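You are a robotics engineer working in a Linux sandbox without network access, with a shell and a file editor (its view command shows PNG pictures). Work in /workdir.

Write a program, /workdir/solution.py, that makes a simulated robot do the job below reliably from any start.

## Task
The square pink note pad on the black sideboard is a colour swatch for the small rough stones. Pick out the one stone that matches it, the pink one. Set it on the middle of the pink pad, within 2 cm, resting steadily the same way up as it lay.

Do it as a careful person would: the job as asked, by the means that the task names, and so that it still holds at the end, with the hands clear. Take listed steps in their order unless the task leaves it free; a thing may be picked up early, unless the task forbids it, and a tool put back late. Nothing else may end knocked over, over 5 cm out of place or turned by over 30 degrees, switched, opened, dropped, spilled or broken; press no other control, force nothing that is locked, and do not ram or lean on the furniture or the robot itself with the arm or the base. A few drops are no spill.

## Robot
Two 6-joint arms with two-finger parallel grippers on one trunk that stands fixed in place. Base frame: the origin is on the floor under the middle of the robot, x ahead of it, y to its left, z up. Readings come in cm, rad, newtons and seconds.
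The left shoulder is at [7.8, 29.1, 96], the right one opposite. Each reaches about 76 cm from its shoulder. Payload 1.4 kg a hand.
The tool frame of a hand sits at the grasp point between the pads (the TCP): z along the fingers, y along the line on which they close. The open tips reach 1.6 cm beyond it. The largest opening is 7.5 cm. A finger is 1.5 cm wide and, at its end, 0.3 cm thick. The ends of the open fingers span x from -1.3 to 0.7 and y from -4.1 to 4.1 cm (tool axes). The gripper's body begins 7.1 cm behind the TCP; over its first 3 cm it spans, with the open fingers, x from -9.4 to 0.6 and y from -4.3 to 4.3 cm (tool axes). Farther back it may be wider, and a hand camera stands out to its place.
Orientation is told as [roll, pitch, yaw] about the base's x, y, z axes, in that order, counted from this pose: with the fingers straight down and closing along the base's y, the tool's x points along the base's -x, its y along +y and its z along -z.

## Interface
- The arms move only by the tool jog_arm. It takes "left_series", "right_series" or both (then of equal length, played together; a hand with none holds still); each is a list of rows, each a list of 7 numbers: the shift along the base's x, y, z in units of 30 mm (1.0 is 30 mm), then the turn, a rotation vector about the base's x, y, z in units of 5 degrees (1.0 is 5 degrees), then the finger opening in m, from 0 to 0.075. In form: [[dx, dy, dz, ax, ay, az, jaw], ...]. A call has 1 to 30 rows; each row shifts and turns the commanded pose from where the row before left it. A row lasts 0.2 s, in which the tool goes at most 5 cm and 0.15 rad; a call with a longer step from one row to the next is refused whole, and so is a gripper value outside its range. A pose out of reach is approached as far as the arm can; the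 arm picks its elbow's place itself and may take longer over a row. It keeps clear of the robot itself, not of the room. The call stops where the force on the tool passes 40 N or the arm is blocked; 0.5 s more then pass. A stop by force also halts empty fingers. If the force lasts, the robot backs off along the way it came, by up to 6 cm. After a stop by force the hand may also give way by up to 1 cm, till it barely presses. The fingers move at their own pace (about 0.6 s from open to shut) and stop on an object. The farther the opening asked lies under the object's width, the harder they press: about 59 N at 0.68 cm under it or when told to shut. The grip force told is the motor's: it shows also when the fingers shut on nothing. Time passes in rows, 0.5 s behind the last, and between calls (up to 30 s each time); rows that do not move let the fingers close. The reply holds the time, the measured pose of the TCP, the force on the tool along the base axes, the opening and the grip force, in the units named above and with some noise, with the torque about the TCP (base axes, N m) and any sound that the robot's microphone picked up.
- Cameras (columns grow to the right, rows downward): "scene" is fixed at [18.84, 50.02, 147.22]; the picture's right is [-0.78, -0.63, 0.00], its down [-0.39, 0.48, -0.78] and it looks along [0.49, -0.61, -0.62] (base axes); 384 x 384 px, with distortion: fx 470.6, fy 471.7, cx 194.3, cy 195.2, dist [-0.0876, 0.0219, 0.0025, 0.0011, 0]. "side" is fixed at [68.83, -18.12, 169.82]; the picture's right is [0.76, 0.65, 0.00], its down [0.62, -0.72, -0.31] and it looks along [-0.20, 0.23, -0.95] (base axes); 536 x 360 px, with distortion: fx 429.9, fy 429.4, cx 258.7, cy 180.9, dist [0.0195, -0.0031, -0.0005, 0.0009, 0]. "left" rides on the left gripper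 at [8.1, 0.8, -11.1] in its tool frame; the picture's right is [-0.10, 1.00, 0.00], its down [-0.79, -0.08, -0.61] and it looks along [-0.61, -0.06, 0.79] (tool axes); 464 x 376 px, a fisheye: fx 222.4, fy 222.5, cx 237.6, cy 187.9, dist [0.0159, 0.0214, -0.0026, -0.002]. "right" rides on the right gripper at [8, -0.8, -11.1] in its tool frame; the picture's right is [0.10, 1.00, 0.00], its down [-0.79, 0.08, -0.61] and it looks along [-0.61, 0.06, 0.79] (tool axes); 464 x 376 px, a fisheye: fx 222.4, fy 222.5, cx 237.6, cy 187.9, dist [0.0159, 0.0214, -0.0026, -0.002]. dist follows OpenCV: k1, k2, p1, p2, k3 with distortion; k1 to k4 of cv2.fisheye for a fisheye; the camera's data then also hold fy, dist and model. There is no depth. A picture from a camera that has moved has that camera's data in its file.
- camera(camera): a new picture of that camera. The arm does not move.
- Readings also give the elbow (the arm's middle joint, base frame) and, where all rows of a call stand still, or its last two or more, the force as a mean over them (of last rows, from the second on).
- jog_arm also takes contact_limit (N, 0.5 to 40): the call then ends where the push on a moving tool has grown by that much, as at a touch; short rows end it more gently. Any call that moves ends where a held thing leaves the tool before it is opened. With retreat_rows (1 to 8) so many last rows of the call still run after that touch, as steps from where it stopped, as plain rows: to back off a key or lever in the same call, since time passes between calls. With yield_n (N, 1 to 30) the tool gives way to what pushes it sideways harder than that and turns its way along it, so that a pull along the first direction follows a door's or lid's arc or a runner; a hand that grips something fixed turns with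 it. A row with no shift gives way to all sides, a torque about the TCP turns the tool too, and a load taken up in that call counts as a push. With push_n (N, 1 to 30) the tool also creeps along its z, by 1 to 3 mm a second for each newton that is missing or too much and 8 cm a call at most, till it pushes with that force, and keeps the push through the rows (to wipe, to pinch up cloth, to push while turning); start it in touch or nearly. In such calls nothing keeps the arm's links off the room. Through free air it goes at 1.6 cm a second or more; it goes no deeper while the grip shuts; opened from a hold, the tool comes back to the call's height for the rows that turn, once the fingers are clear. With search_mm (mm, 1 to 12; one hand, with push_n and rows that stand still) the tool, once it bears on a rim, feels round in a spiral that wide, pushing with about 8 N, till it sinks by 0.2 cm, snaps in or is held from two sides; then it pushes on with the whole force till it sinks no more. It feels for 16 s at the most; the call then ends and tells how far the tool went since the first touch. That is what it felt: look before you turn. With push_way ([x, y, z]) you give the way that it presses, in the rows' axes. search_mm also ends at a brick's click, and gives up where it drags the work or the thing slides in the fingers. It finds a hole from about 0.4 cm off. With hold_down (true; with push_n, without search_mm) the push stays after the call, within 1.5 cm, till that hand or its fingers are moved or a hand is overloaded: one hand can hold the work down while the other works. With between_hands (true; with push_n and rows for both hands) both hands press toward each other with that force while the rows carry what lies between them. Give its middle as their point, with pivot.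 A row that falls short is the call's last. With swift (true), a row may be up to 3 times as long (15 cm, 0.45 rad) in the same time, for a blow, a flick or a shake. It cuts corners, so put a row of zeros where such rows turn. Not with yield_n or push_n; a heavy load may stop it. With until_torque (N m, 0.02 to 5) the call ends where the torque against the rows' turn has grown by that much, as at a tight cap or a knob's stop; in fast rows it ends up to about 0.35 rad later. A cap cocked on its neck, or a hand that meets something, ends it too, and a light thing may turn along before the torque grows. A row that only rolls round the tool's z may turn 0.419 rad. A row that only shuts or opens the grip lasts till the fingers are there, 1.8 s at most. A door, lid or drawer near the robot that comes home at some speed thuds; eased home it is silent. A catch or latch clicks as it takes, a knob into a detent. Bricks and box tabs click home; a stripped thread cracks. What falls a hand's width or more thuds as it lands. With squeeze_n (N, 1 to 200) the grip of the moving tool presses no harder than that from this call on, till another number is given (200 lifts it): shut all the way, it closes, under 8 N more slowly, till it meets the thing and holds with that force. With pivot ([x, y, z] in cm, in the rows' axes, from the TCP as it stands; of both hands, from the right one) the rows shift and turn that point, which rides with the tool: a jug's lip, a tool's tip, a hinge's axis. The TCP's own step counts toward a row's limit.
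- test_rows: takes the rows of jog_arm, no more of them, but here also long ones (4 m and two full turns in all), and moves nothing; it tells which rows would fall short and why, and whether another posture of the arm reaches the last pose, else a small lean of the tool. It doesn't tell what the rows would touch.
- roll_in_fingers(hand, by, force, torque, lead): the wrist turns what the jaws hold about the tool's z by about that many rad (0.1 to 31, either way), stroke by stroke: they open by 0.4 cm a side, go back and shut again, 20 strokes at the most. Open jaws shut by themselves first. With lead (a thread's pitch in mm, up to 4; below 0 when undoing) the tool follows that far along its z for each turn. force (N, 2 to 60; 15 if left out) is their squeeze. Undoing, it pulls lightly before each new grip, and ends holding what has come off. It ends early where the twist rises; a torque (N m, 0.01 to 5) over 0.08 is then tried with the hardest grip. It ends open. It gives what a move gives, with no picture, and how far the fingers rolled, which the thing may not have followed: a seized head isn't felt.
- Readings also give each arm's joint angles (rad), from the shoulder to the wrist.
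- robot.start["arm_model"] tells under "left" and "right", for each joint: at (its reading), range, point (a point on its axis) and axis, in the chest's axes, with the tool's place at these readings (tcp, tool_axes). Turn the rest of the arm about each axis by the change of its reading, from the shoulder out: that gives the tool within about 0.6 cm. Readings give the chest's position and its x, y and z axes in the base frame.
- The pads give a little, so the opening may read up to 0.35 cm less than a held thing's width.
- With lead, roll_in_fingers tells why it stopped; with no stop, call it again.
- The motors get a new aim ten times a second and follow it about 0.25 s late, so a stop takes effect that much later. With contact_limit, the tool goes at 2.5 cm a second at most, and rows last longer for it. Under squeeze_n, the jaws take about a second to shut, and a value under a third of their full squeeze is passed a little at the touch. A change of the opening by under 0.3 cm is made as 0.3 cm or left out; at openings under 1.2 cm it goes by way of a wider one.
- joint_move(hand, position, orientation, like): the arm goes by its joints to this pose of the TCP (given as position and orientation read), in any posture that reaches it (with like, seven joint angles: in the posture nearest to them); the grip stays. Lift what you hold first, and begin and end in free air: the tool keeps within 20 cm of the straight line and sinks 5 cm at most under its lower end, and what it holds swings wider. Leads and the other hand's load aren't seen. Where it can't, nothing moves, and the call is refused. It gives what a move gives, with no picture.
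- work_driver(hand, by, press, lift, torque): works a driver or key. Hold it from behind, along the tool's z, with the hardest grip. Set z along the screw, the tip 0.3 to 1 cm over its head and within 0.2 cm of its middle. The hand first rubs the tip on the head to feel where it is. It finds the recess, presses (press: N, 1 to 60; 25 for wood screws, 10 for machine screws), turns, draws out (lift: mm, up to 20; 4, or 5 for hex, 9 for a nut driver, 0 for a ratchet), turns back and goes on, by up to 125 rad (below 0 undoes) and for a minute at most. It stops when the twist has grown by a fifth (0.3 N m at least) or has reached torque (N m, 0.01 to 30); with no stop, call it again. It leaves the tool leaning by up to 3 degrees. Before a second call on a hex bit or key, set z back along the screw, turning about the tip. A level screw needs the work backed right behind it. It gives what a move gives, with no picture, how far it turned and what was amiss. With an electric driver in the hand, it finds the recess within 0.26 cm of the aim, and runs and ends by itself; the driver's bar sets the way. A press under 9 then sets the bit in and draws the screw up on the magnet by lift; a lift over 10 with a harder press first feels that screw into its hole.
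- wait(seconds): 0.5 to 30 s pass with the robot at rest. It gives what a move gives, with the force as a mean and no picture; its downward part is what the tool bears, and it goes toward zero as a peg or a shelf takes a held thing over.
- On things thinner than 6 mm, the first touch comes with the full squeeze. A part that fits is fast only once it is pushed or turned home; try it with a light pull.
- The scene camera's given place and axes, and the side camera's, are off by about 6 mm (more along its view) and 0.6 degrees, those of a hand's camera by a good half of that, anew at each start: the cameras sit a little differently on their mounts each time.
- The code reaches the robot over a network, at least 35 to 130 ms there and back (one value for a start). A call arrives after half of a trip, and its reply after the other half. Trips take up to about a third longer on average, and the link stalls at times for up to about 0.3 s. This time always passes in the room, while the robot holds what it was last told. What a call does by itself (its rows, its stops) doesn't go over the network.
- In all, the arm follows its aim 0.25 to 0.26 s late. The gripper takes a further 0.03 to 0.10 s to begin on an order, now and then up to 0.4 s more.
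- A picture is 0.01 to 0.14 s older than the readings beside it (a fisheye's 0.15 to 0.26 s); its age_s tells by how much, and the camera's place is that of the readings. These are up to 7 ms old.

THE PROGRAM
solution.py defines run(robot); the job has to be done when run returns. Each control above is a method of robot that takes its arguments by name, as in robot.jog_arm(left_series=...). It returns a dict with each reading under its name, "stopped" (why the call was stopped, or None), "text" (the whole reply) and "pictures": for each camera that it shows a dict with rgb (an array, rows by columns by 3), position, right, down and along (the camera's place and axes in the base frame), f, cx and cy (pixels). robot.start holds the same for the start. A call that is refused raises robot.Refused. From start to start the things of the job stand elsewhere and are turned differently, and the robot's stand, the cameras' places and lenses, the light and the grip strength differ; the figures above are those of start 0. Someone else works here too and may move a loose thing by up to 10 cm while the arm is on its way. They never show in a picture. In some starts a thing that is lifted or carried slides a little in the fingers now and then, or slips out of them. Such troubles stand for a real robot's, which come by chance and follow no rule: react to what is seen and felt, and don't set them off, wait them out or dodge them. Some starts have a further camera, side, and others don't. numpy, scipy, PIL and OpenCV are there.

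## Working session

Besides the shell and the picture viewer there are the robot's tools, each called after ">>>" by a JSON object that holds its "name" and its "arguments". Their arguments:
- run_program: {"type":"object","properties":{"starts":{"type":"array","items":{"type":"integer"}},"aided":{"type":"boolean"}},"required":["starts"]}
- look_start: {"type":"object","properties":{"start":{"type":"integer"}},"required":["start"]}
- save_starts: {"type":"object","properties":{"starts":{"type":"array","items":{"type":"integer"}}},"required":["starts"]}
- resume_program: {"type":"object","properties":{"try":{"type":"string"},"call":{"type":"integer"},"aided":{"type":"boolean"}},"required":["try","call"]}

Start 0 reads:
clock: 0.0
left_position: [29.64, 14.98, 101.37]
left_orientation: [-0.01, 0.0, -0.005]
left_force: [-0.2, 0.2, 0.5]
left_ft_torque: [0.0, 0.02, -0.04]
left_gripper_width: 7.5
left_gripper_force: 0.1
left_joint angles: [0.487, 0.18, 0.0, 1.496, 1.461, 1.562, 0.483]
left_elbow: [11.9, 26.9, 122.0]
right_position: [26.05, -8.45, 101.32]
right_orientation: [0.0, -0.007, 0.004]
right_force: [-0.6, -1.1, 0.0]
right_ft_torque: [-0.01, 0.0, -0.03]
right_gripper_width: 7.5
right_gripper_force: 0.0
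right_joint angles: [0.724, 0.209, 0.0, 1.459, 1.468, 1.574, 0.721]
right_elbow: [11.61, -25.0, 121.8]
chest position: [-0.0, 0.01, 96.0]
chest axes: [[1.0, -0.0002, 0.0], [0.0002, 1.0, 0.0], [0.0, 0.0, 1.0]]
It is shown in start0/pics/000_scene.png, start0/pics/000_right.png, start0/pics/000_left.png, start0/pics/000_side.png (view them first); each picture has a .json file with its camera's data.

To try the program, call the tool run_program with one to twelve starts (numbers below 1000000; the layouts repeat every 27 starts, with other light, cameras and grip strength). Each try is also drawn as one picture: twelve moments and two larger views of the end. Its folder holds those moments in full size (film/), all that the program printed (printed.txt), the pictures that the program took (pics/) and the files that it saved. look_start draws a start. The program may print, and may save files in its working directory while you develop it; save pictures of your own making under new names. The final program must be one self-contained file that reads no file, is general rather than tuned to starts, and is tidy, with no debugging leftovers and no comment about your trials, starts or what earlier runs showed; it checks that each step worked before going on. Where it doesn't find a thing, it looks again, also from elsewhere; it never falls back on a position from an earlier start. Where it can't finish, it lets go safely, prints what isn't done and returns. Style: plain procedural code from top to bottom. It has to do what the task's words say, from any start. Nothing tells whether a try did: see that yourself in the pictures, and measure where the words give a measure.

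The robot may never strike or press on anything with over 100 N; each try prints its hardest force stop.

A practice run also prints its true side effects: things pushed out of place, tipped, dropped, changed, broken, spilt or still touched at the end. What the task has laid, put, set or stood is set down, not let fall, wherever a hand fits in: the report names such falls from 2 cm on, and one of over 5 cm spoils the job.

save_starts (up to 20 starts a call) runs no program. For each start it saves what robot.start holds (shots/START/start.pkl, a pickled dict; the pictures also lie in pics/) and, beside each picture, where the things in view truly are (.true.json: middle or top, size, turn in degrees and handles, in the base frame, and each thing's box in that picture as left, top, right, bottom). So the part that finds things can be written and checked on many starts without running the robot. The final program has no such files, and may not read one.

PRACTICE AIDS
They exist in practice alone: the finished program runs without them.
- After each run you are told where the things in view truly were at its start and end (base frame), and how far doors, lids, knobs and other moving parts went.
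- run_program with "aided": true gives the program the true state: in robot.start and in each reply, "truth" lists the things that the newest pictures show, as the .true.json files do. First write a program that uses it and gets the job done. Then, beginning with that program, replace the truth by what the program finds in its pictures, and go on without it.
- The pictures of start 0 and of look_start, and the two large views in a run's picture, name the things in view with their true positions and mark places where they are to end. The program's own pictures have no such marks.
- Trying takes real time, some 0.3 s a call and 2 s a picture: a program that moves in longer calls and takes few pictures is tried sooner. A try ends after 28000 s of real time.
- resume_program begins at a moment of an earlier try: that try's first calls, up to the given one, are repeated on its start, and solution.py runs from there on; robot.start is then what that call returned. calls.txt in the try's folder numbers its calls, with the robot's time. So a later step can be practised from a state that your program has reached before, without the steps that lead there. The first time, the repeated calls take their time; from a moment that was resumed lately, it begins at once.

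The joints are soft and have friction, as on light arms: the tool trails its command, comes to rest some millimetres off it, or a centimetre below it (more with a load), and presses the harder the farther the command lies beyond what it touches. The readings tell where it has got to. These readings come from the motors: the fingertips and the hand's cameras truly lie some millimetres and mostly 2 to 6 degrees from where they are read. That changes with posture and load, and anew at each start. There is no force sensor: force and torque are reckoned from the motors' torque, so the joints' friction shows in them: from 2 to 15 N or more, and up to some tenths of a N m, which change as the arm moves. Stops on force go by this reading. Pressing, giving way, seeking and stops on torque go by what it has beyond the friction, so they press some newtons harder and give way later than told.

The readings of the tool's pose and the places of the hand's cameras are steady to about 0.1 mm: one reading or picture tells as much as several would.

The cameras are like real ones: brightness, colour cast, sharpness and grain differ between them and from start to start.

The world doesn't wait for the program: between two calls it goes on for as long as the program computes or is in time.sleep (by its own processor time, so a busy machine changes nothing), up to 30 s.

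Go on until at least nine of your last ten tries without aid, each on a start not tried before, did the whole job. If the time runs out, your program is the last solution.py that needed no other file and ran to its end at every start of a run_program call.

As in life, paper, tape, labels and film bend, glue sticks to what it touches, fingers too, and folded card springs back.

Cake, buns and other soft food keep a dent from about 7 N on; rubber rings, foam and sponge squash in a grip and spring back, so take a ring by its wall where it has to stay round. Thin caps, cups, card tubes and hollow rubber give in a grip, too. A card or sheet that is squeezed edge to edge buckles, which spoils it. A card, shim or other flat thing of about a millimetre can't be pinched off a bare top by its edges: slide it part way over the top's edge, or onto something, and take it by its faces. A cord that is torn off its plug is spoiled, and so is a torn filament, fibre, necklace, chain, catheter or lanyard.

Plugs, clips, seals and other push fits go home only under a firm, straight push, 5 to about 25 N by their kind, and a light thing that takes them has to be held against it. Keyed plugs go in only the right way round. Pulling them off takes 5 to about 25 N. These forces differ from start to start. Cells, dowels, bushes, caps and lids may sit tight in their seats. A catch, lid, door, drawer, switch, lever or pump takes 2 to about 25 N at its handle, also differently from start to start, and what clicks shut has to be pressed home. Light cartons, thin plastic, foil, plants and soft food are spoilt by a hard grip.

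```bash
cd /workdir && ls -laR . | head -50 && for f in start0/pics/*.json; do echo $f; cat $f; echo; done; nproc; free -g; python3 -V
```

```text
.:
total 16
drwxr-xr-x  4 agent agent 4096 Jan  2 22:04 .
drwxr-xr-x 22 root  root  4096 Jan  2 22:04 ..
drwxr-xr-x  2 agent agent 4096 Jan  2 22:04 pics
drwxr-xr-x  3 agent agent 4096 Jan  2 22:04 start0

./pics:
total 8
drwxr-xr-x 2 agent agent 4096 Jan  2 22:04 .
drwxr-xr-x 4 agent agent 4096 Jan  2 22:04 ..

./start0:
total 12
drwxr-xr-x 3 agent agent 4096 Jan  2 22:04 .
drwxr-xr-x 4 agent agent 4096 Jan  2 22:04 ..
drwxr-xr-x 2 agent agent 4096 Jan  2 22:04 pics

./start0/pics:
total 980
drwxr-xr-x 2 agent agent   4096 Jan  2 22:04 .
drwxr-xr-x 3 agent agent   4096 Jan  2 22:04 ..
-rw-r--r-- 1 agent agent    274 Jan  1  1970 000_left.json
-rw-r--r-- 1 agent agent 238409 Jan  1  1970 000_left.png
-rw-r--r-- 1 agent agent    270 Jan  1  1970 000_right.json
-rw-r--r-- 1 agent agent 227257 Jan  1  1970 000_right.png
-rw-r--r-- 1 agent agent    274 Jan  1  1970 000_scene.json
-rw-r--r-- 1 agent agent 218384 Jan  1  1970 000_scene.png
-rw-r--r-- 1 agent agent    275 Jan  1  1970 000_side.json
-rw-r--r-- 1 agent agent 286037 Jan  1  1970 000_side.png
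start0/pics/000_left.json
{"position": [21.55, 16.02, 112.36], "right": [0.1014, 0.9948, -0.0088], "down": [0.7863, -0.0747, 0.6134], "along": [0.6095, -0.0691, -0.7897], "f": 222.4, "cx": 237.6, "cy": 187.9, "fy": 222.5, "dist": [0.0159, 0.0214, -0.0026, -0.002], "model": "fisheye", "age_s": 0.173}
start0/pics/000_right.json
{"position": [17.92, -9.35, 112.28], "right": [-0.101, 0.9949, 0.0007], "down": [0.7829, 0.0791, 0.617], "along": [0.6138, 0.0629, -0.7869], "f": 222.4, "cx": 237.6, "cy": 187.9, "fy": 222.5, "dist": [0.0159, 0.0214, -0.0026, -0.002], "model": "fisheye", "age_s": 0.238}
start0/pics/000_scene.json
{"position": [18.84, 50.02, 147.22], "right": [-0.7754, -0.6314, 0.0], "down": [-0.394, 0.4839, -0.7814], "along": [0.4934, -0.6059, -0.6241], "f": 470.6, "cx": 194.3, "cy": 195.2, "fy": 471.7, "dist": [-0.0876, 0.0219, 0.0025, 0.0011, 0], "model": "radial", "age_s": 0.112}
start0/pics/000_side.json
{"position": [68.83, -18.12, 169.82], "right": [0.7571, 0.6533, 0.0], "down": [0.6211, -0.7197, -0.3103], "along": [-0.2027, 0.2349, -0.9506], "f": 429.9, "cx": 258.7, "cy": 180.9, "fy": 429.4, "dist": [0.0195, -0.0031, -0.0005, 0.0009, 0], "model": "radial", "age_s": 0.054}
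2
               total        used        free      shared  buff/cache   available
Mem:               3           0           3           0           0           3
Swap:              0           0           0
Python 3.13.15
```

View /workdir/start0/pics/000_scene.png

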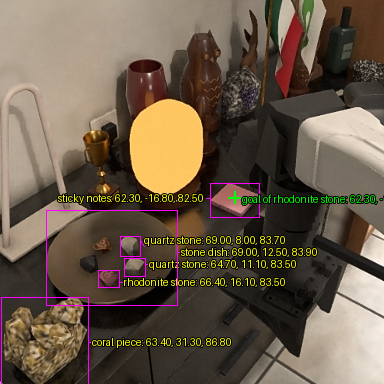

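View /workdir/start0/pics/000_right.png

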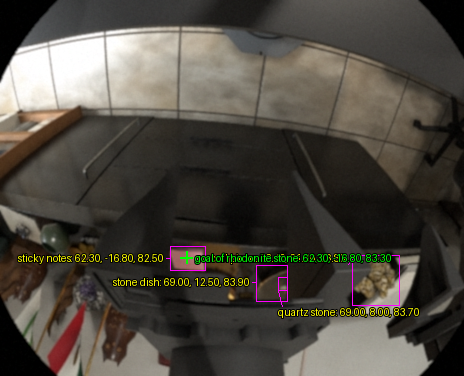

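View /workdir/start0/pics/000_left.png

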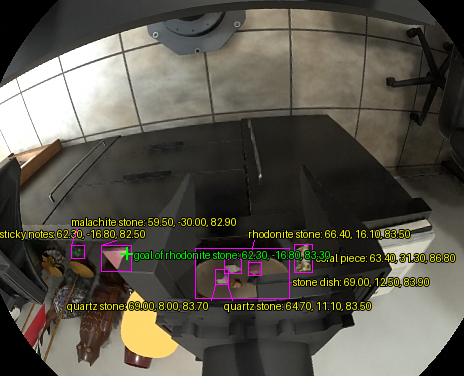

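View /workdir/start0/pics/000_side.png

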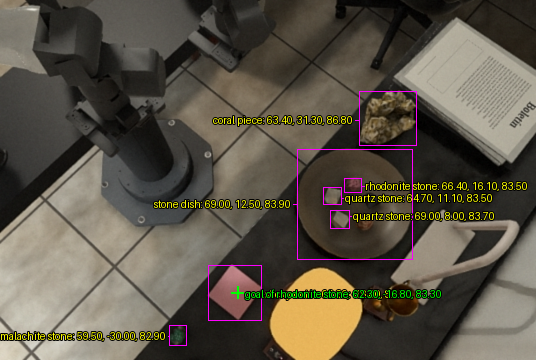

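>>> {"name": "save_starts", "arguments": {"starts": [0,1,2,3,4,5,6,7,8,9,10,11,12,13,14,15,16,17,18,19]}}

```text
shots/0: start.pkl, pics/000_scene.true.json, pics/000_right.true.json, pics/000_left.true.json, pics/000_side.true.json
shots/1: start.pkl, pics/000_scene.true.json, pics/000_right.true.json, pics/000_left.true.json, pics/000_side.true.json
shots/2: start.pkl, pics/000_scene.true.json, pics/000_right.true.json, pics/000_left.true.json, pics/000_side.true.json
shots/3: start.pkl, pics/000_scene.true.json, pics/000_right.true.json, pics/000_left.true.json, pics/000_side.true.json
shots/4: start.pkl, pics/000_scene.true.json, pics/000_right.true.json, pics/000_left.true.json, pics/000_side.true.json
shots/5: start.pkl, pics/000_scene.true.json, pics/000_right.true.json, pics/000_left.true.json, pics/000_side.true.json
shots/6: start.pkl, pics/000_scene.true.json, pics/000_right.true.json, pics/000_left.true.json, pics/000_side.true.json
shots/7: start.pkl, pics/000_scene.true.json, pics/000_right.true.json, pics/000_left.true.json, pics/000_side.true.json
shots/8: start.pkl, pics/000_scene.true.json, pics/000_right.true.json, pics/000_left.true.json, pics/000_side.true.json
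shots/9: start.pkl, pics/000_scene.true.json, pics/000_right.true.json, pics/000_left.true.json, pics/000_side.true.json
shots/10: start.pkl, pics/000_scene.true.json, pics/000_right.true.json, pics/000_left.true.json, pics/000_side.true.json
shots/11: start.pkl, pics/000_scene.true.json, pics/000_right.true.json, pics/000_left.true.json, pics/000_side.true.json
shots/12: start.pkl, pics/000_scene.true.json, pics/000_right.true.json, pics/000_left.true.json, pics/000_side.true.json
shots/13: start.pkl, pics/000_scene.true.json, pics/000_right.true.json, pics/000_left.true.json, pics/000_side.true.json
shots/14: start.pkl, pics/000_scene.true.json, pics/000_right.true.json, pics/000_left.true.json, pics/000_side.true.json
shots/15: start.pkl, pics/000_scene.true.json, pics/000_right.true.json, pics/000_left.true.json, pics/000_side.true.json
shots/16: start.pkl, pics/000_scene.true.json, pics/000_right.true.json, pics/000_left.true.json, pics/000_side.true.json
shots/17: start.pkl, pics/000_scene.true.json, pics/000_right.true.json, pics/000_left.true.json, pics/000_side.true.json
shots/18: start.pkl, pics/000_scene.true.json, pics/000_right.true.json, pics/000_left.true.json, pics/000_side.true.json
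shots/19: start.pkl, pics/000_scene.true.json, pics/000_right.true.json, pics/000_left.true.json, pics/000_side.true.json
```

>>> {"name": "save_starts", "arguments": {"starts": [20,21,22,23,24,25,26,27,28,29,30,31,32,33,34,35,36,37,38,39]}}

```text
shots/20: start.pkl, pics/000_scene.true.json, pics/000_right.true.json, pics/000_left.true.json, pics/000_side.true.json
shots/21: start.pkl, pics/000_scene.true.json, pics/000_right.true.json, pics/000_left.true.json, pics/000_side.true.json
shots/22: start.pkl, pics/000_scene.true.json, pics/000_right.true.json, pics/000_left.true.json, pics/000_side.true.json
shots/23: start.pkl, pics/000_scene.true.json, pics/000_right.true.json, pics/000_left.true.json, pics/000_side.true.json
shots/24: start.pkl, pics/000_scene.true.json, pics/000_right.true.json, pics/000_left.true.json, pics/000_side.true.json
shots/25: start.pkl, pics/000_scene.true.json, pics/000_right.true.json, pics/000_left.true.json, pics/000_side.true.json
shots/26: start.pkl, pics/000_scene.true.json, pics/000_right.true.json, pics/000_left.true.json, pics/000_side.true.json
shots/27: start.pkl, pics/000_scene.true.json, pics/000_right.true.json, pics/000_left.true.json, pics/000_side.true.json
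shots/28: start.pkl, pics/000_scene.true.json, pics/000_right.true.json, pics/000_left.true.json, pics/000_side.true.json
shots/29: start.pkl, pics/000_scene.true.json, pics/000_right.true.json, pics/000_left.true.json, pics/000_side.true.json
shots/30: start.pkl, pics/000_scene.true.json, pics/000_right.true.json, pics/000_left.true.json, pics/000_side.true.json
shots/31: start.pkl, pics/000_scene.true.json, pics/000_right.true.json, pics/000_left.true.json, pics/000_side.true.json
shots/32: start.pkl, pics/000_scene.true.json, pics/000_right.true.json, pics/000_left.true.json, pics/000_side.true.json
shots/33: start.pkl, pics/000_scene.true.json, pics/000_right.true.json, pics/000_left.true.json, pics/000_side.true.json
shots/34: start.pkl, pics/000_scene.true.json, pics/000_right.true.json, pics/000_left.true.json, pics/000_side.true.json
shots/35: start.pkl, pics/000_scene.true.json, pics/000_right.true.json, pics/000_left.true.json, pics/000_side.true.json
shots/36: start.pkl, pics/000_scene.true.json, pics/000_right.true.json, pics/000_left.true.json, pics/000_side.true.json
shots/37: start.pkl, pics/000_scene.true.json, pics/000_right.true.json, pics/000_left.true.json, pics/000_side.true.json
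shots/38: start.pkl, pics/000_scene.true.json, pics/000_right.true.json, pics/000_left.true.json, pics/000_side.true.json
shots/39: start.pkl, pics/000_scene.true.json, pics/000_right.true.json, pics/000_left.true.json, pics/000_side.true.json
```

```bash
cd /workdir && ls -R shots/0 shots/1; cat shots/0/pics/000_scene.true.json; echo; python3 -c "
import pickle
s=pickle.load(open('shots/0/start.pkl','rb'))
for k,v in s.items():
    if k=='pictures':
        for c,p in v.items(): print(c,{a:(b if a!='rgb' else b.shape) for a,b in p.items()})
    else: print(k,repr(v))
"
```

```text
shots/0:
pics
start.pkl

shots/0/pics:
000_left.json
000_left.png
000_left.true.json
000_right.json
000_right.png
000_right.true.json
000_scene.json
000_scene.png
000_scene.true.json
000_side.json
000_side.png
000_side.true.json

shots/1:
pics
start.pkl

shots/1/pics:
000_left.json
000_left.png
000_left.true.json
000_right.json
000_right.png
000_right.true.json
000_scene.json
000_scene.png
000_scene.true.json
000_side.json
000_side.png
000_side.true.json
{"time_s": 0.0, "things": [{"name": "rhodonite stone", "centre": [66.4, 16.1, 83.5], "size": [3.6, 3.1, 2.0], "yaw": -144.0, "tilt": 0, "foot_top_z": [82.5, 84.5], "box": [98, 270, 119, 287]}, {"name": "sticky notes", "centre": [62.3, -16.8, 82.5], "size": [7.6, 7.6, 1.0], "yaw": -86.0, "tilt": 0, "foot_top_z": [82.0, 83.0], "box": [210, 183, 259, 217]}, {"name": "quartz stone", "centre": [64.7, 11.1, 83.5], "size": [3.6, 3.3, 2.1], "yaw": -72.0, "tilt": 0, "foot_top_z": [82.5, 84.6], "box": [124, 258, 145, 276]}, {"name": "coral piece", "centre": [63.4, 31.3, 86.8], "size": [13.8, 10.3, 9.7], "yaw": -90.0, "tilt": 0, "foot_top_z": [82.0, 91.7], "box": [1, 297, 88, 388]}, {"name": "stone dish", "centre": [69.0, 12.5, 83.9], "size": [23.6, 23.0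, 3.8], "yaw": -90.0, "tilt": 0, "foot_top_z": [82.0, 85.8], "box": [46, 210, 177, 305]}, {"name": "quartz stone", "centre": [69.0, 8.0, 83.7], "size": [3.6, 3.2, 2.5], "yaw": 0.0, "tilt": 0, "foot_top_z": [82.5, 85.0], "box": [120, 236, 140, 256]}, {"name": "malachite stone", "centre": [59.5, -30.0, 82.9], "size": [3.5, 2.7, 1.9], "yaw": -90.0, "tilt": 0, "foot_top_z": [82.0, 83.9]}]}
stopped None
text 'clock: 0.0\nleft_position: [29.64, 14.98, 101.37]\nleft_orientation: [-0.01, 0.0, -0.005]\nleft_force: [-0.2, 0.2, 0.5]\nleft_ft_torque: [0.0, 0.02, -0.04]\nleft_gripper_width: 7.5\nleft_gripper_force: 0.1\nleft_joint angles: [0.487, 0.18, 0.0, 1.496, 1.461, 1.562, 0.483]\nleft_elbow: [11.9, 26.9, 122.0]\nright_position: [26.05, -8.45, 101.32]\nright_orientation: [0.0, -0.007, 0.004]\nright_force: [-0.6, -1.1, 0.0]\nright_ft_torque: [-0.01, 0.0, -0.03]\nright_gripper_width: 7.5\nright_gripper_force: 0.0\nright_joint angles: [0.724, 0.209, 0.0, 1.459, 1.468, 1.574, 0.721]\nright_elbow: [11.61, -25.0, 121.8]\nchest position: [-0.0, 0.01, 96.0]\nchest axes: [[1.0, -0.0002, 0.0], [0.0002, 1.0, 0.0], [0.0, 0.0, 1.0]]'
clock 0.0
left_position [29.64, 14.98, 101.37]
left_orientation [-0.01, 0.0, -0.005]
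left_force [-0.2, 0.2, 0.5]
left_ft_torque [0.0, 0.02, -0.04]
left_gripper_width 7.5
left_gripper_force 0.1
left_joint angles [0.487, 0.18, 0.0, 1.496, 1.461, 1.562, 0.483]
left_elbow [11.9, 26.9, 122.0]
right_position [26.05, -8.45, 101.32]
right_orientation [0.0, -0.007, 0.004]
right_force [-0.6, -1.1, 0.0]
right_ft_torque [-0.01, 0.0, -0.03]
right_gripper_width 7.5
right_gripper_force 0.0
right_joint angles [0.724, 0.209, 0.0, 1.459, 1.468, 1.574, 0.721]
right_elbow [11.61, -25.0, 121.8]
chest position [-0.0, 0.01, 96.0]
chest axes [[1.0, -0.0002, 0.0], [0.0002, 1.0, 0.0], [0.0, 0.0, 1.0]]
scene {'position': array([ 18.84,  50.02, 147.22]), 'right': array([-0.7754, -0.6314,  0.    ]), 'down': array([-0.394 ,  0.4839, -0.7814]), 'along': array([ 0.4934, -0.6059, -0.6241]), 'f': 470.6, 'cx': 194.3, 'cy': 195.2, 'fy': 471.7, 'dist': array([-0.0876,  0.0219,  0.0025,  0.0011,  0.    ]), 'model': 'radial', 'age_s': 0.112, 'rgb': (384, 384, 3)}
right {'position': array([ 17.92,  -9.35, 112.28]), 'right': array([-1.010e-01,  9.949e-01,  7.000e-04]), 'down': array([0.7829, 0.0791, 0.617 ]), 'along': array([ 0.6138,  0.0629, -0.7869]), 'f': 222.4, 'cx': 237.6, 'cy': 187.9, 'fy': 222.5, 'dist': array([ 0.0159,  0.0214, -0.0026, -0.002 ]), 'model': 'fisheye', 'age_s': 0.238, 'rgb': (376, 464, 3)}
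left {'position': array([ 21.55,  16.02, 112.36]), 'right': array([ 0.1014,  0.9948, -0.0088]), 'down': array([ 0.7863, -0.0747,  0.6134]), 'along': array([ 0.6095, -0.0691, -0.7897]), 'f': 222.4, 'cx': 237.6, 'cy': 187.9, 'fy': 222.5, 'dist': array([ 0.0159,  0.0214, -0.0026, -0.002 ]), 'model': 'fisheye', 'age_s': 0.173, 'rgb': (376, 464, 3)}
side {'position': array([ 68.83, -18.12, 169.82]), 'right': array([0.7571, 0.6533, 0.    ]), 'down': array([ 0.6211, -0.7197, -0.3103]), 'along': array([-0.2027,  0.2349, -0.9506]), 'f': 429.9, 'cx': 258.7, 'cy': 180.9, 'fy': 429.4, 'dist': array([ 0.0195, -0.0031, -0.0005,  0.0009,  0.    ]), 'model': 'radial', 'age_s': 0.054, 'rgb': (360, 536, 3)}
arm_model {'left': {'at': [0.48747, 0.17907, 0.0, 1.49575, 1.46154, 1.56224, 0.48328], 'range': [[-2.58309, 3.01942], [-1.53589, 2.05949], [0.0, 0.0], [0.03491, 3.05433], [-1.53589, 1.53589], [0.03491, 3.10669], [-2.05949, 2.05949]], 'point': [[6.0, 30.0, -4.09], [7.77, 29.06, 0.0], [7.77, 29.06, 0.0], [11.92, 26.86, 25.98], [34.0, 15.15, 29.4], [37.52, 13.29, 22.02], [34.04, 15.1, 18.47]], 'axis': [[0.0, 0.0, -1.0], [0.4684, 0.8835, 0.0], [0.0, 0.0, 0.0], [0.4684, 0.8835, 0.0], [0.4684, 0.8835, 0.0], [0.8835, -0.4684, 0.0053], [-0.0006, 0.0101, 1.0]], 'slides': [False, False, False, False, False, False, False], 'tcp': [29.64, 14.99, 5.37], 'tool_axes': [[-1.0, 0.0042, -0.0007], [0.0042, 0.9999, -0.0101], [0.0006, -0.0101, -1.0]]}, 'right': {'at': [0.72484, 0.21014, 0.0, 1.45944, 1.46712, 1.57464, 0.72152], 'range': [[-2.58309, 3.01942], [-1.53589, 2.05949], [0.0, 0.0], [0.03491, 3.05433], [-1.53589, 1.53589], [0.03491, 3.10669], [-2.05949, 2.05949]], 'point': [[6.0, -30.0, -4.09], [7.5, -28.67, 0.0], [7.5, -28.67, 0.0], [11.62, -25.02, 25.82], [30.31, -8.46, 29.37], [33.3, -5.82, 21.99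], [30.36, -8.44, 18.44]], 'axis': [[0.0, 0.0, 1.0], [-0.663, 0.7486, 0.0], [0.0, 0.0, 0.0], [-0.663, 0.7486, 0.0], [-0.663, 0.7486, 0.0], [-0.7486, -0.663, -0.0047], [0.0061, 0.0002, -1.0]], 'slides': [False, False, False, False, False, False, False], 'tcp': [26.04, -8.45, 5.31], 'tool_axes': [[-1.0, -0.0033, -0.0061], [-0.0033, 1.0, 0.0002], [0.0061, 0.0002, -1.0]]}}
```

```bash
cd /workdir && cat > tools_truth.py <<'E'
import json,glob,pickle,os
def truth(s):
    T={}
    for f in sorted(glob.glob(f'shots/{s}/pics/*.true.json')):
        for t in json.load(open(f))['things']:
            k=(t['name'],tuple(t['centre']))
            T.setdefault(k,dict(t,boxes={}))
            if 'box' in t: T[k]['boxes'][os.path.basename(f)[4:-10]]=t['box']
    return list(T.values())
def start(s): return pickle.load(open(f'shots/{s}/start.pkl','rb'))
if __name__=='__main__':
  for s in range(40):
    S=start(s)
    print('==',s,list(S['pictures']),S['left_position'],S['right_position'],S['chest position'],S['chest axes'][0], S['pictures']['scene']['position'], S['pictures']['side']['position'] if 'side' in S['pictures'] else None)
    for t in truth(s):
        if s<3 or t['name'] in('rhodonite stone','sticky notes','stone dish'):
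            print('   ',t['name'],t['centre'],t['size'],t['yaw'],t['tilt'],t['foot_top_z'],list(t['boxes']))
E
python3 tools_truth.py
```

```text
== 0 ['scene', 'right', 'left', 'side'] [29.64, 14.98, 101.37] [26.05, -8.45, 101.32] [-0.0, 0.01, 96.0] [1.0, -0.0002, 0.0] [ 18.84  50.02 147.22] [ 68.83 -18.12 169.82]
    rhodonite stone [66.4, 16.1, 83.5] [3.6, 3.1, 2.0] -144.0 0 [82.5, 84.5] ['left', 'scene', 'side']
    sticky notes [62.3, -16.8, 82.5] [7.6, 7.6, 1.0] -86.0 0 [82.0, 83.0] ['left', 'right', 'scene', 'side']
    quartz stone [64.7, 11.1, 83.5] [3.6, 3.3, 2.1] -72.0 0 [82.5, 84.6] ['left', 'scene', 'side']
    coral piece [63.4, 31.3, 86.8] [13.8, 10.3, 9.7] -90.0 0 [82.0, 91.7] ['left', 'right', 'scene', 'side']
    stone dish [69.0, 12.5, 83.9] [23.6, 23.0, 3.8] -90.0 0 [82.0, 85.8] ['left', 'right', 'scene', 'side']
    quartz stone [69.0, 8.0, 83.7] [3.6, 3.2, 2.5] 0.0 0 [82.5, 85.0] ['left', 'right', 'scene', 'side']
    malachite stone [59.5, -30.0, 82.9] [3.5, 2.7, 1.9] -90.0 0 [82.0, 83.9] ['left', 'side']
== 1 ['scene', 'right', 'left', 'side'] [26.45, 45.89, 100.99] [25.41, -9.79, 101.33] [-0.01, -0.01, 96.0] [1.0, 0.0, 0.0] [  6.67  58.84 156.23] [ 64.58  -6.43 214.03]
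    rhodonite stone [66.4, 11.1, 83.5] [3.6, 3.1, 2.0] -144.0 0 [82.5, 84.5] ['scene', 'side']
    sticky notes [60.0, -12.9, 82.5] [7.6, 7.6, 1.0] 85.0 0 [82.0, 83.0] ['left', 'right', 'scene', 'side']
    coral piece [63.4, 26.3, 86.8] [13.8, 10.3, 9.7] -90.0 0 [82.0, 91.7] ['left', 'right', 'side']
== 2 ['scene', 'right', 'left', 'side'] [26.61, 45.71, 101.16] [30.35, -14.06, 101.31] [-0.01, 0.0, 96.01] [1.0, -0.0002, 0.0] [ 54.6  -41.08 163.62] [ 17.79   4.09 177.7 ]
    rhodonite stone [66.4, 11.1, 83.5] [3.6, 3.1, 2.0] -144.0 0 [82.5, 84.5] ['scene', 'side']
    sticky notes [61.9, -13.7, 82.5] [7.6, 7.6, 1.0] -160.0 0 [82.0, 83.0] ['left', 'right', 'scene', 'side']
    malachite stone [59.5, -35.0, 82.9] [3.5, 2.7, 1.9] -90.0 0 [82.0, 83.9] ['left', 'side']
    coral piece [63.4, 26.3, 86.8] [13.8, 10.3, 9.7] -90.0 0 [82.0, 91.7] ['left', 'right', 'scene', 'side']
    quartz stone [64.7, 6.1, 83.5] [3.6, 3.3, 2.1] -72.0 0 [82.5, 84.6] ['left', 'scene', 'side']
== 3 ['scene', 'right', 'left', 'side'] [29.37, 15.56, 101.32] [29.98, -14.02, 101.26] [-0.0, -0.01, 96.0] [1.0, -0.0002, 0.0] [ 21.3   57.75 136.35] [ 43.57   1.61 171.49]
    rhodonite stone [66.4, 16.1, 83.5] [3.6, 3.1, 2.0] -144.0 0 [82.5, 84.5] ['scene', 'side']
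    sticky notes [60.2, -9.5, 82.5] [7.6, 7.6, 1.0] 42.0 0 [82.0, 83.0] ['right', 'scene', 'side']
    stone dish [69.0, 12.5, 83.9] [23.6, 23.0, 3.8] -90.0 0 [82.0, 85.8] ['left', 'right', 'scene', 'side']
== 4 ['scene', 'right', 'left', 'side'] [24.99, 47.56, 103.01] [30.38, -13.47, 101.33] [-0.01, 0.01, 96.0] [1.0, -0.0002, 0.0] [  9.89  49.13 164.25] [ 44.88  -2.82 178.43]
    rhodonite stone [66.4, 16.1, 83.5] [3.6, 3.1, 2.0] -144.0 0 [82.5, 84.5] ['scene', 'side']
    sticky notes [60.9, -6.7, 82.5] [7.6, 7.6, 1.0] 158.0 0 [82.0, 83.0] ['left', 'right', 'scene', 'side']
== 5 ['scene', 'right', 'left', 'side'] [27.23, 44.85, 101.05] [30.71, -12.97, 101.31] [0.0, -0.0, 96.0] [1.0, -0.0002, 0.0] [ 23.11 -42.53 156.87] [ 51.51  41.16 178.12]
    rhodonite stone [66.4, 6.1, 83.5] [3.6, 3.1, 2.0] -144.0 0 [82.5, 84.5] ['scene', 'side']
    sticky notes [61.9, -14.6, 82.5] [7.6, 7.6, 1.0] 2.0 0 [82.0, 83.0] ['left', 'right', 'scene', 'side']
== 6 ['scene', 'right', 'left', 'side'] [27.54, 44.42, 101.11] [30.22, -14.94, 101.67] [0.01, 0.01, 96.0] [1.0, -0.0002, 0.0] [ 16.97  55.51 164.88] [ 46.06  -8.07 182.01]
    rhodonite stone [66.4, 6.1, 83.5] [3.6, 3.1, 2.0] -144.0 0 [82.5, 84.5] ['scene', 'side']
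    sticky notes [59.9, -17.1, 82.5] [7.6, 7.6, 1.0] -36.0 0 [82.0, 83.0] ['left', 'right', 'scene', 'side']
== 7 ['scene', 'right', 'left', 'side'] [29.44, 15.48, 101.32] [29.82, -14.74, 101.27] [-0.01, -0.01, 96.0] [1.0, -0.0002, 0.0] [ 55.57 -70.73 183.75] [ 58.08  -9.38 172.66]
    rhodonite stone [66.4, 16.1, 83.5] [3.6, 3.1, 2.0] -144.0 0 [82.5, 84.5] ['left', 'scene', 'side']
    sticky notes [61.3, -17.1, 82.5] [7.6, 7.6, 1.0] -83.0 0 [82.0, 83.0] ['left', 'right', 'scene', 'side']
    stone dish [69.0, 12.5, 83.9] [23.6, 23.0, 3.8] -90.0 0 [82.0, 85.8] ['left', 'right', 'scene', 'side']
== 8 ['scene', 'right', 'left', 'side'] [25.6, 47.35, 101.09] [30.53, -13.61, 101.29] [-0.01, -0.02, 95.98] [1.0, -0.0002, 0.0] [ 46.    76.43 155.51] [ 12.21   8.51 177.55]
    rhodonite stone [51.4, 16.1, 83.5] [3.6, 3.1, 2.0] -144.0 0 [82.5, 84.5] ['left', 'right', 'scene', 'side']
    sticky notes [48.0, -11.8, 82.5] [7.6, 7.6, 1.0] 16.0 0 [82.0, 83.0] ['left', 'right', 'scene', 'side']
    stone dish [54.0, 12.5, 83.9] [23.6, 23.0, 3.8] -90.0 0 [82.0, 85.8] ['left', 'right', 'scene', 'side']
== 9 ['scene', 'right', 'left', 'side'] [27.06, 45.28, 101.09] [29.69, -15.02, 101.28] [0.0, 0.01, 96.0] [1.0, -0.0002, 0.0] [  8.98  58.61 158.63] [ 15.56  10.48 215.01]
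    rhodonite stone [66.4, 11.1, 83.5] [3.6, 3.1, 2.0] -144.0 0 [82.5, 84.5] ['scene', 'side']
    sticky notes [59.8, -17.3, 82.5] [7.6, 7.6, 1.0] -148.0 0 [82.0, 83.0] ['left', 'right', 'scene', 'side']
== 10 ['scene', 'right', 'left', 'side'] [29.75, 15.2, 101.27] [29.45, -15.52, 101.3] [-0.0, -0.03, 96.0] [1.0, -0.0002, 0.0] [ 78.2  -37.26 156.24] [ 47.6   19.32 169.81]
    rhodonite stone [66.4, 16.1, 83.5] [3.6, 3.1, 2.0] -144.0 0 [82.5, 84.5] ['left', 'scene', 'side']
    sticky notes [59.3, -15.8, 82.5] [7.6, 7.6, 1.0] -18.0 0 [82.0, 83.0] ['left', 'right', 'scene', 'side']
    stone dish [69.0, 12.5, 83.9] [23.6, 23.0, 3.8] -90.0 0 [82.0, 85.8] ['left', 'right', 'scene', 'side']
== 11 ['scene', 'right', 'left', 'side'] [27.55, 44.48, 101.05] [30.11, -14.22, 101.29] [-0.01, 0.01, 96.01] [1.0, -0.0002, 0.0] [  2.   -61.1  184.56] [ 16.11  10.85 178.71]
    rhodonite stone [66.4, 6.1, 83.5] [3.6, 3.1, 2.0] -144.0 0 [82.5, 84.5] ['scene', 'side']
    sticky notes [62.3, -17.0, 82.5] [7.6, 7.6, 1.0] -145.0 0 [82.0, 83.0] ['left', 'right', 'scene', 'side']
== 12 ['scene', 'right', 'left', 'side'] [28.85, 16.44, 101.33] [29.78, -14.86, 101.33] [-0.0, -0.02, 96.0] [1.0, -0.0002, 0.0] [ 54.27  54.35 150.95] [ 53.87  -0.89 173.72]
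    rhodonite stone [66.4, 16.1, 83.5] [3.6, 3.1, 2.0] -144.0 0 [82.5, 84.5] ['left', 'scene', 'side']
    sticky notes [62.6, -12.0, 82.5] [7.6, 7.6, 1.0] 59.0 0 [82.0, 83.0] ['right', 'scene', 'side']
    stone dish [69.0, 12.5, 83.9] [23.6, 23.0, 3.8] -90.0 0 [82.0, 85.8] ['left', 'right', 'scene', 'side']
== 13 ['scene', 'right', 'left', 'side'] [26.58, 45.71, 101.04] [29.14, -16.37, 101.33] [0.02, -0.02, 95.99] [1.0, -0.0002, 0.0] [  6.76  53.61 159.7 ] [ 23.22  -4.6  176.49]
    rhodonite stone [66.4, 11.1, 83.5] [3.6, 3.1, 2.0] -144.0 0 [82.5, 84.5] ['scene', 'side']
    sticky notes [59.4, -13.8, 82.5] [7.6, 7.6, 1.0] 173.0 0 [82.0, 83.0] ['left', 'right', 'scene', 'side']
== 14 ['scene', 'right', 'left', 'side'] [29.91, 14.69, 101.28] [29.9, -14.61, 101.31] [0.02, -0.01, 95.99] [1.0, -0.0002, 0.0] [ 72.93  32.22 156.6 ] [ 20.04  -4.84 165.2 ]
    rhodonite stone [61.4, 11.1, 83.5] [3.6, 3.1, 2.0] -144.0 0 [82.5, 84.5] ['left', 'scene', 'side']
    sticky notes [57.5, -11.1, 82.5] [7.6, 7.6, 1.0] 61.0 0 [82.0, 83.0] ['left', 'right', 'scene', 'side']
    stone dish [64.0, 7.5, 83.9] [23.6, 23.0, 3.8] -90.0 0 [82.0, 85.8] ['left', 'right', 'scene', 'side']
== 15 ['scene', 'right', 'left', 'side'] [24.9, 47.89, 101.29] [25.6, -9.57, 101.24] [-0.0, 0.01, 96.0] [1.0, -0.0002, 0.0] [  9.92  60.32 160.64] [ 56.45  -5.96 176.81]
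    rhodonite stone [66.4, 16.1, 83.5] [3.6, 3.1, 2.0] -144.0 0 [82.5, 84.5] ['scene', 'side']
    sticky notes [60.9, -6.0, 82.5] [7.6, 7.6, 1.0] 88.0 0 [82.0, 83.0] ['left', 'right', 'scene', 'side']
== 16 ['scene', 'right', 'left', 'side'] [28.57, 17.24, 101.35] [25.25, -10.22, 101.33] [0.0, 0.0, 96.01] [1.0, 0.0, 0.0] [ 29.63 -41.17 151.54] [ 44.83  30.26 164.73]
    rhodonite stone [61.4, 16.1, 83.5] [3.6, 3.1, 2.0] -144.0 0 [82.5, 84.5] ['left', 'scene', 'side']
    sticky notes [55.6, -6.3, 82.5] [7.6, 7.6, 1.0] 87.0 0 [82.0, 83.0] ['left', 'right', 'scene', 'side']
    stone dish [64.0, 12.5, 83.9] [23.6, 23.0, 3.8] -90.0 0 [82.0, 85.8] ['left', 'right', 'scene', 'side']
== 17 ['scene', 'right', 'left', 'side'] [26.92, 45.31, 101.09] [30.02, -15.33, 101.67] [0.0, -0.01, 96.01] [1.0, -0.0002, 0.0] [ 79.29  61.13 161.07] [ 52.46  -1.78 182.74]
    rhodonite stone [66.4, 11.1, 83.5] [3.6, 3.1, 2.0] -144.0 0 [82.5, 84.5] ['scene', 'side']
    sticky notes [60.3, -16.5, 82.5] [7.6, 7.6, 1.0] 77.0 0 [82.0, 83.0] ['left', 'right', 'scene', 'side']
== 18 ['scene', 'right', 'left', 'side'] [24.86, 47.51, 101.14] [26.66, -6.59, 101.31] [-0.0, -0.01, 95.99] [1.0, -0.0002, 0.0] [ 61.18 -42.33 153.37] [ 14.25  15.98 175.32]
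    rhodonite stone [66.4, 16.1, 83.5] [3.6, 3.1, 2.0] -144.0 0 [82.5, 84.5] ['scene', 'side']
    sticky notes [62.7, -6.3, 82.5] [7.6, 7.6, 1.0] -87.0 0 [82.0, 83.0] ['left', 'right', 'scene', 'side']
== 19 ['scene', 'right', 'left', 'side'] [25.75, 47.07, 101.19] [26.19, -7.89, 101.25] [-0.01, -0.02, 96.01] [1.0, -0.0002, 0.0] [ -3.44  65.79 195.97] [ 37.88  -1.95 181.82]
    rhodonite stone [66.4, 16.1, 83.5] [3.6, 3.1, 2.0] -144.0 0 [82.5, 84.5] ['scene', 'side']
    sticky notes [61.8, -12.0, 82.5] [7.6, 7.6, 1.0] -168.0 0 [82.0, 83.0] ['left', 'right', 'scene', 'side']
== 20 ['scene', 'right', 'left', 'side'] [24.91, 47.44, 101.04] [30.69, -13.3, 101.31] [-0.01, 0.0, 96.0] [1.0, -0.0002, 0.0] [ -1.8   71.89 190.29] [ 16.06   4.13 211.3 ]
    rhodonite stone [66.4, 16.1, 83.5] [3.6, 3.1, 2.0] -144.0 0 [82.5, 84.5] ['scene', 'side']
    sticky notes [62.6, -6.6, 82.5] [7.6, 7.6, 1.0] 98.0 0 [82.0, 83.0] ['left', 'right', 'scene', 'side']
== 21 ['scene', 'right', 'left', 'side'] [27.71, 44.23, 101.08] [30.35, -14.61, 101.63] [-0.01, 0.0, 96.0] [1.0, -0.0002, 0.0] [ 58.47 -65.35 142.07] [ 64.4   -7.02 181.88]
    rhodonite stone [61.4, 11.1, 83.5] [3.6, 3.1, 2.0] -144.0 0 [82.5, 84.5] ['scene', 'side']
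    sticky notes [55.3, -22.2, 82.5] [7.6, 7.6, 1.0] 35.0 0 [82.0, 83.0] ['left', 'right', 'scene', 'side']
    stone dish [64.0, 7.5, 83.9] [23.6, 23.0, 3.8] -90.0 0 [82.0, 85.8] ['left', 'right', 'scene', 'side']
== 22 ['scene', 'right', 'left', 'side'] [29.42, 15.94, 101.31] [25.51, -8.95, 101.28] [0.0, 0.0, 95.99] [1.0, -0.0002, 0.0] [ 61.34 -44.13 156.32] [ 36.98  19.7  169.74]
    rhodonite stone [61.4, 16.1, 83.5] [3.6, 3.1, 2.0] -144.0 0 [82.5, 84.5] ['left', 'scene', 'side']
    sticky notes [55.3, -14.3, 82.5] [7.6, 7.6, 1.0] -125.0 0 [82.0, 83.0] ['left', 'right', 'scene', 'side']
    stone dish [64.0, 12.5, 83.9] [23.6, 23.0, 3.8] -90.0 0 [82.0, 85.8] ['left', 'right', 'scene', 'side']
== 23 ['scene', 'right', 'left', 'side'] [27.79, 44.15, 101.14] [27.66, -18.71, 101.35] [-0.0, -0.0, 96.01] [1.0, -0.0002, 0.0] [  5.73 112.65 213.82] [ 30.09  28.43 179.15]
    rhodonite stone [66.4, 6.1, 83.5] [3.6, 3.1, 2.0] -144.0 0 [82.5, 84.5] ['left', 'scene', 'side']
    sticky notes [59.1, -18.1, 82.5] [7.6, 7.6, 1.0] 179.0 0 [82.0, 83.0] ['left', 'right', 'scene', 'side']
== 24 ['scene', 'right', 'left', 'side'] [27.72, 44.34, 101.08] [29.98, -14.42, 101.3] [0.0, -0.01, 96.01] [1.0, -0.0002, 0.0] [ 87.32  73.26 141.89] [ 74.51   4.99 179.66]
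    rhodonite stone [66.4, 6.1, 83.5] [3.6, 3.1, 2.0] -144.0 0 [82.5, 84.5] ['scene', 'side']
    sticky notes [61.2, -18.2, 82.5] [7.6, 7.6, 1.0] -85.0 0 [82.0, 83.0] ['left', 'right', 'scene', 'side']
== 25 ['scene', 'right', 'left', 'side'] [25.74, 46.61, 101.16] [25.61, -9.56, 101.28] [-0.01, -0.01, 95.99] [1.0, -0.0002, 0.0] [ 71.44 -40.8  157.63] [ 54.34   4.4  218.04]
    rhodonite stone [61.4, 16.1, 83.5] [3.6, 3.1, 2.0] -144.0 0 [82.5, 84.5] ['scene', 'side']
    sticky notes [56.9, -13.1, 82.5] [7.6, 7.6, 1.0] 142.0 0 [82.0, 83.0] ['left', 'right', 'scene', 'side']
== 26 ['scene', 'right', 'left', 'side'] [26.92, 45.23, 101.14] [25.57, -9.76, 101.21] [-0.0, -0.01, 95.99] [1.0, -0.0002, 0.0] [ 67.78  72.38 156.19] [ 70.42   0.62 181.23]
    rhodonite stone [66.4, 11.1, 83.5] [3.6, 3.1, 2.0] -144.0 0 [82.5, 84.5] ['scene', 'side']
    sticky notes [60.8, -17.0, 82.5] [7.6, 7.6, 1.0] -52.0 0 [82.0, 83.0] ['left', 'right', 'scene', 'side']
== 27 ['scene', 'right', 'left', 'side'] [26.19, 45.98, 101.03] [30.07, -15.34, 101.65] [0.01, 0.01, 96.0] [1.0, -0.0002, 0.0] [ 85.28 -29.56 163.46] [ 33.06  -0.44 182.37]
    rhodonite stone [66.4, 16.1, 83.5] [3.6, 3.1, 2.0] -144.0 0 [82.5, 84.5] ['scene', 'side']
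    sticky notes [62.3, -16.8, 82.5] [7.6, 7.6, 1.0] -86.0 0 [82.0, 83.0] ['left', 'right', 'scene', 'side']
== 28 ['scene', 'right', 'left', 'side'] [26.4, 45.86, 100.96] [25.33, -10.01, 101.33] [0.01, -0.0, 96.01] [1.0, 0.0, 0.0] [ 67.48  82.07 142.26] [ 70.5   13.61 178.77]
    rhodonite stone [66.4, 11.1, 83.5] [3.6, 3.1, 2.0] -144.0 0 [82.5, 84.5] ['scene', 'side']
    sticky notes [60.0, -12.9, 82.5] [7.6, 7.6, 1.0] 85.0 0 [82.0, 83.0] ['left', 'right', 'scene', 'side']
== 29 ['scene', 'right', 'left', 'side'] [26.49, 45.64, 101.14] [30.43, -13.44, 101.32] [0.0, -0.01, 96.01] [1.0, -0.0002, 0.0] [ 61.91  86.64 138.81] [ 67.96  36.07 177.97]
    rhodonite stone [66.4, 11.1, 83.5] [3.6, 3.1, 2.0] -144.0 0 [82.5, 84.5] ['scene', 'side']
    sticky notes [61.9, -13.7, 82.5] [7.6, 7.6, 1.0] -160.0 0 [82.0, 83.0] ['left', 'right', 'scene', 'side']
== 30 ['scene', 'right', 'left', 'side'] [25.42, 47.33, 101.18] [26.07, -7.24, 101.24] [0.01, 0.0, 95.98] [1.0, -0.0002, 0.0] [ 68.38  76.51 153.67] [ 57.47   1.85 181.05]
    rhodonite stone [66.4, 16.1, 83.5] [3.6, 3.1, 2.0] -144.0 0 [82.5, 84.5] ['scene', 'side']
    sticky notes [60.2, -9.5, 82.5] [7.6, 7.6, 1.0] 42.0 0 [82.0, 83.0] ['left', 'right', 'scene', 'side']
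== 31 ['scene', 'right', 'left', 'side'] [28.58, 17.49, 101.33] [26.19, -7.23, 101.31] [0.01, 0.01, 95.99] [1.0, -0.0002, 0.0] [ 83.28  47.06 145.13] [ 77.07   5.37 202.7 ]
    rhodonite stone [66.4, 16.1, 83.5] [3.6, 3.1, 2.0] -144.0 0 [82.5, 84.5] ['left', 'scene', 'side']
    sticky notes [60.9, -6.7, 82.5] [7.6, 7.6, 1.0] 158.0 0 [82.0, 83.0] ['right', 'scene', 'side']
    stone dish [69.0, 12.5, 83.9] [23.6, 23.0, 3.8] -90.0 0 [82.0, 85.8] ['left', 'right', 'scene', 'side']
== 32 ['scene', 'right', 'left', 'side'] [27.22, 44.84, 100.94] [25.18, -10.44, 101.31] [0.01, -0.01, 95.98] [1.0, 0.0, 0.0] [ 33.12  70.23 159.55] [ 62.82  -2.41 180.43]
    rhodonite stone [66.4, 6.1, 83.5] [3.6, 3.1, 2.0] -144.0 0 [82.5, 84.5] ['scene', 'side']
    sticky notes [61.9, -14.6, 82.5] [7.6, 7.6, 1.0] 2.0 0 [82.0, 83.0] ['left', 'right', 'scene', 'side']
== 33 ['scene', 'right', 'left', 'side'] [27.56, 44.43, 101.12] [30.4, -13.78, 101.34] [0.01, -0.0, 96.0] [1.0, -0.0002, 0.0] [ 53.54  76.51 153.62] [ 15.81   7.72 177.83]
    rhodonite stone [66.4, 6.1, 83.5] [3.6, 3.1, 2.0] -144.0 0 [82.5, 84.5] ['scene', 'side']
    sticky notes [59.9, -17.1, 82.5] [7.6, 7.6, 1.0] -36.0 0 [82.0, 83.0] ['left', 'right', 'scene', 'side']
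== 34 ['scene', 'right', 'left', 'side'] [29.82, 14.69, 101.28] [30.44, -14.57, 101.67] [0.0, -0.01, 96.0] [1.0, -0.0002, 0.0] [  0.25 -80.98 156.29] [ 62.68  25.74 167.09]
    rhodonite stone [66.4, 16.1, 83.5] [3.6, 3.1, 2.0] -144.0 0 [82.5, 84.5] ['left', 'scene', 'side']
    sticky notes [61.3, -17.1, 82.5] [7.6, 7.6, 1.0] -83.0 0 [82.0, 83.0] ['left', 'right', 'scene', 'side']
    stone dish [69.0, 12.5, 83.9] [23.6, 23.0, 3.8] -90.0 0 [82.0, 85.8] ['left', 'right', 'scene', 'side']
== 35 ['scene', 'right', 'left', 'side'] [25.54, 47.25, 101.08] [30.12, -14.02, 101.3] [-0.01, 0.01, 96.0] [1.0, -0.0002, 0.0] [  4.78  53.14 165.23] [ 38.88   4.67 181.33]
    rhodonite stone [51.4, 16.1, 83.5] [3.6, 3.1, 2.0] -144.0 0 [82.5, 84.5] ['left', 'right', 'scene', 'side']
    sticky notes [48.0, -11.8, 82.5] [7.6, 7.6, 1.0] 16.0 0 [82.0, 83.0] ['left', 'right', 'scene', 'side']
    stone dish [54.0, 12.5, 83.9] [23.6, 23.0, 3.8] -90.0 0 [82.0, 85.8] ['left', 'right', 'scene', 'side']
== 36 ['scene', 'right', 'left', 'side'] [30.44, 13.43, 101.33] [30.0, -14.37, 101.3] [-0.01, 0.01, 96.0] [1.0, -0.0002, 0.0] [ 18.96 -57.16 139.31] [ 52.4  -17.99 170.61]
    rhodonite stone [66.4, 11.1, 83.5] [3.6, 3.1, 2.0] -144.0 0 [82.5, 84.5] ['left', 'scene', 'side']
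    sticky notes [59.8, -17.3, 82.5] [7.6, 7.6, 1.0] -148.0 0 [82.0, 83.0] ['left', 'right', 'scene', 'side']
    stone dish [69.0, 7.5, 83.9] [23.6, 23.0, 3.8] -90.0 0 [82.0, 85.8] ['left', 'right', 'scene', 'side']
== 37 ['scene', 'right', 'left', 'side'] [29.26, 15.87, 101.29] [26.09, -8.38, 101.26] [-0.01, 0.0, 96.02] [1.0, -0.0002, 0.0] [ 29.05 -47.7  154.44] [ 45.61  19.21 170.89]
    rhodonite stone [66.4, 16.1, 83.5] [3.6, 3.1, 2.0] -144.0 0 [82.5, 84.5] ['left', 'scene', 'side']
    sticky notes [59.3, -15.8, 82.5] [7.6, 7.6, 1.0] -18.0 0 [82.0, 83.0] ['left', 'right', 'scene', 'side']
    stone dish [69.0, 12.5, 83.9] [23.6, 23.0, 3.8] -90.0 0 [82.0, 85.8] ['left', 'right', 'scene', 'side']
== 38 ['scene', 'right', 'left', 'side'] [27.53, 44.48, 101.05] [29.01, -16.03, 101.28] [-0.02, 0.01, 96.03] [1.0, -0.0002, 0.0] [ 18.84  62.92 160.75] [ 64.15  24.43 182.29]
    rhodonite stone [66.4, 6.1, 83.5] [3.6, 3.1, 2.0] -144.0 0 [82.5, 84.5] ['left', 'scene', 'side']
    sticky notes [62.3, -17.0, 82.5] [7.6, 7.6, 1.0] -145.0 0 [82.0, 83.0] ['left', 'right', 'scene', 'side']
== 39 ['scene', 'right', 'left', 'side'] [28.77, 16.59, 101.34] [26.03, -8.34, 101.32] [0.01, 0.0, 96.0] [1.0, -0.0002, 0.0] [  0.81 -50.17 185.69] [ 54.68 -19.26 171.71]
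    rhodonite stone [66.4, 16.1, 83.5] [3.6, 3.1, 2.0] -144.0 0 [82.5, 84.5] ['left', 'scene', 'side']
    sticky notes [62.6, -12.0, 82.5] [7.6, 7.6, 1.0] 59.0 0 [82.0, 83.0] ['right', 'scene', 'side']
    stone dish [69.0, 12.5, 83.9] [23.6, 23.0, 3.8] -90.0 0 [82.0, 85.8] ['left', 'right', 'scene', 'side']
```

```bash
cd /workdir && mkdir -p v && cat > mont.py <<'E'
import sys,cv2,numpy as np
from tools_truth import *
cam=sys.argv[1]; a,b=int(sys.argv[2]),int(sys.argv[3]); n=int(sys.argv[4])
ims=[]
for s in range(a,b):
    S=start(s)
    if cam in S['pictures']:
        im=S['pictures'][cam]['rgb'][...,::-1].copy()
        cv2.putText(im,str(s),(5,20),0,0.7,(0,255,0),2)
        ims.append(im)
H=max(i.shape[0] for i in ims);W=max(i.shape[1] for i in ims)
R=(len(ims)+n-1)//n
M=np.zeros((R*H,n*W,3),np.uint8)
for k,i in enumerate(ims): M[k//n*H:k//n*H+i.shape[0],k%n*W:k%n*W+i.shape[1]]=i
cv2.imwrite('v/m.png' if len(sys.argv)<6 else sys.argv[5],M)
E
python3 mont.py scene 0 12 4 v/a.png; python3 mont.py scene 12 28 4 v/b.png;  python3 mont.py side 0 12 3 v/c.png
```

```text
(no output)
```

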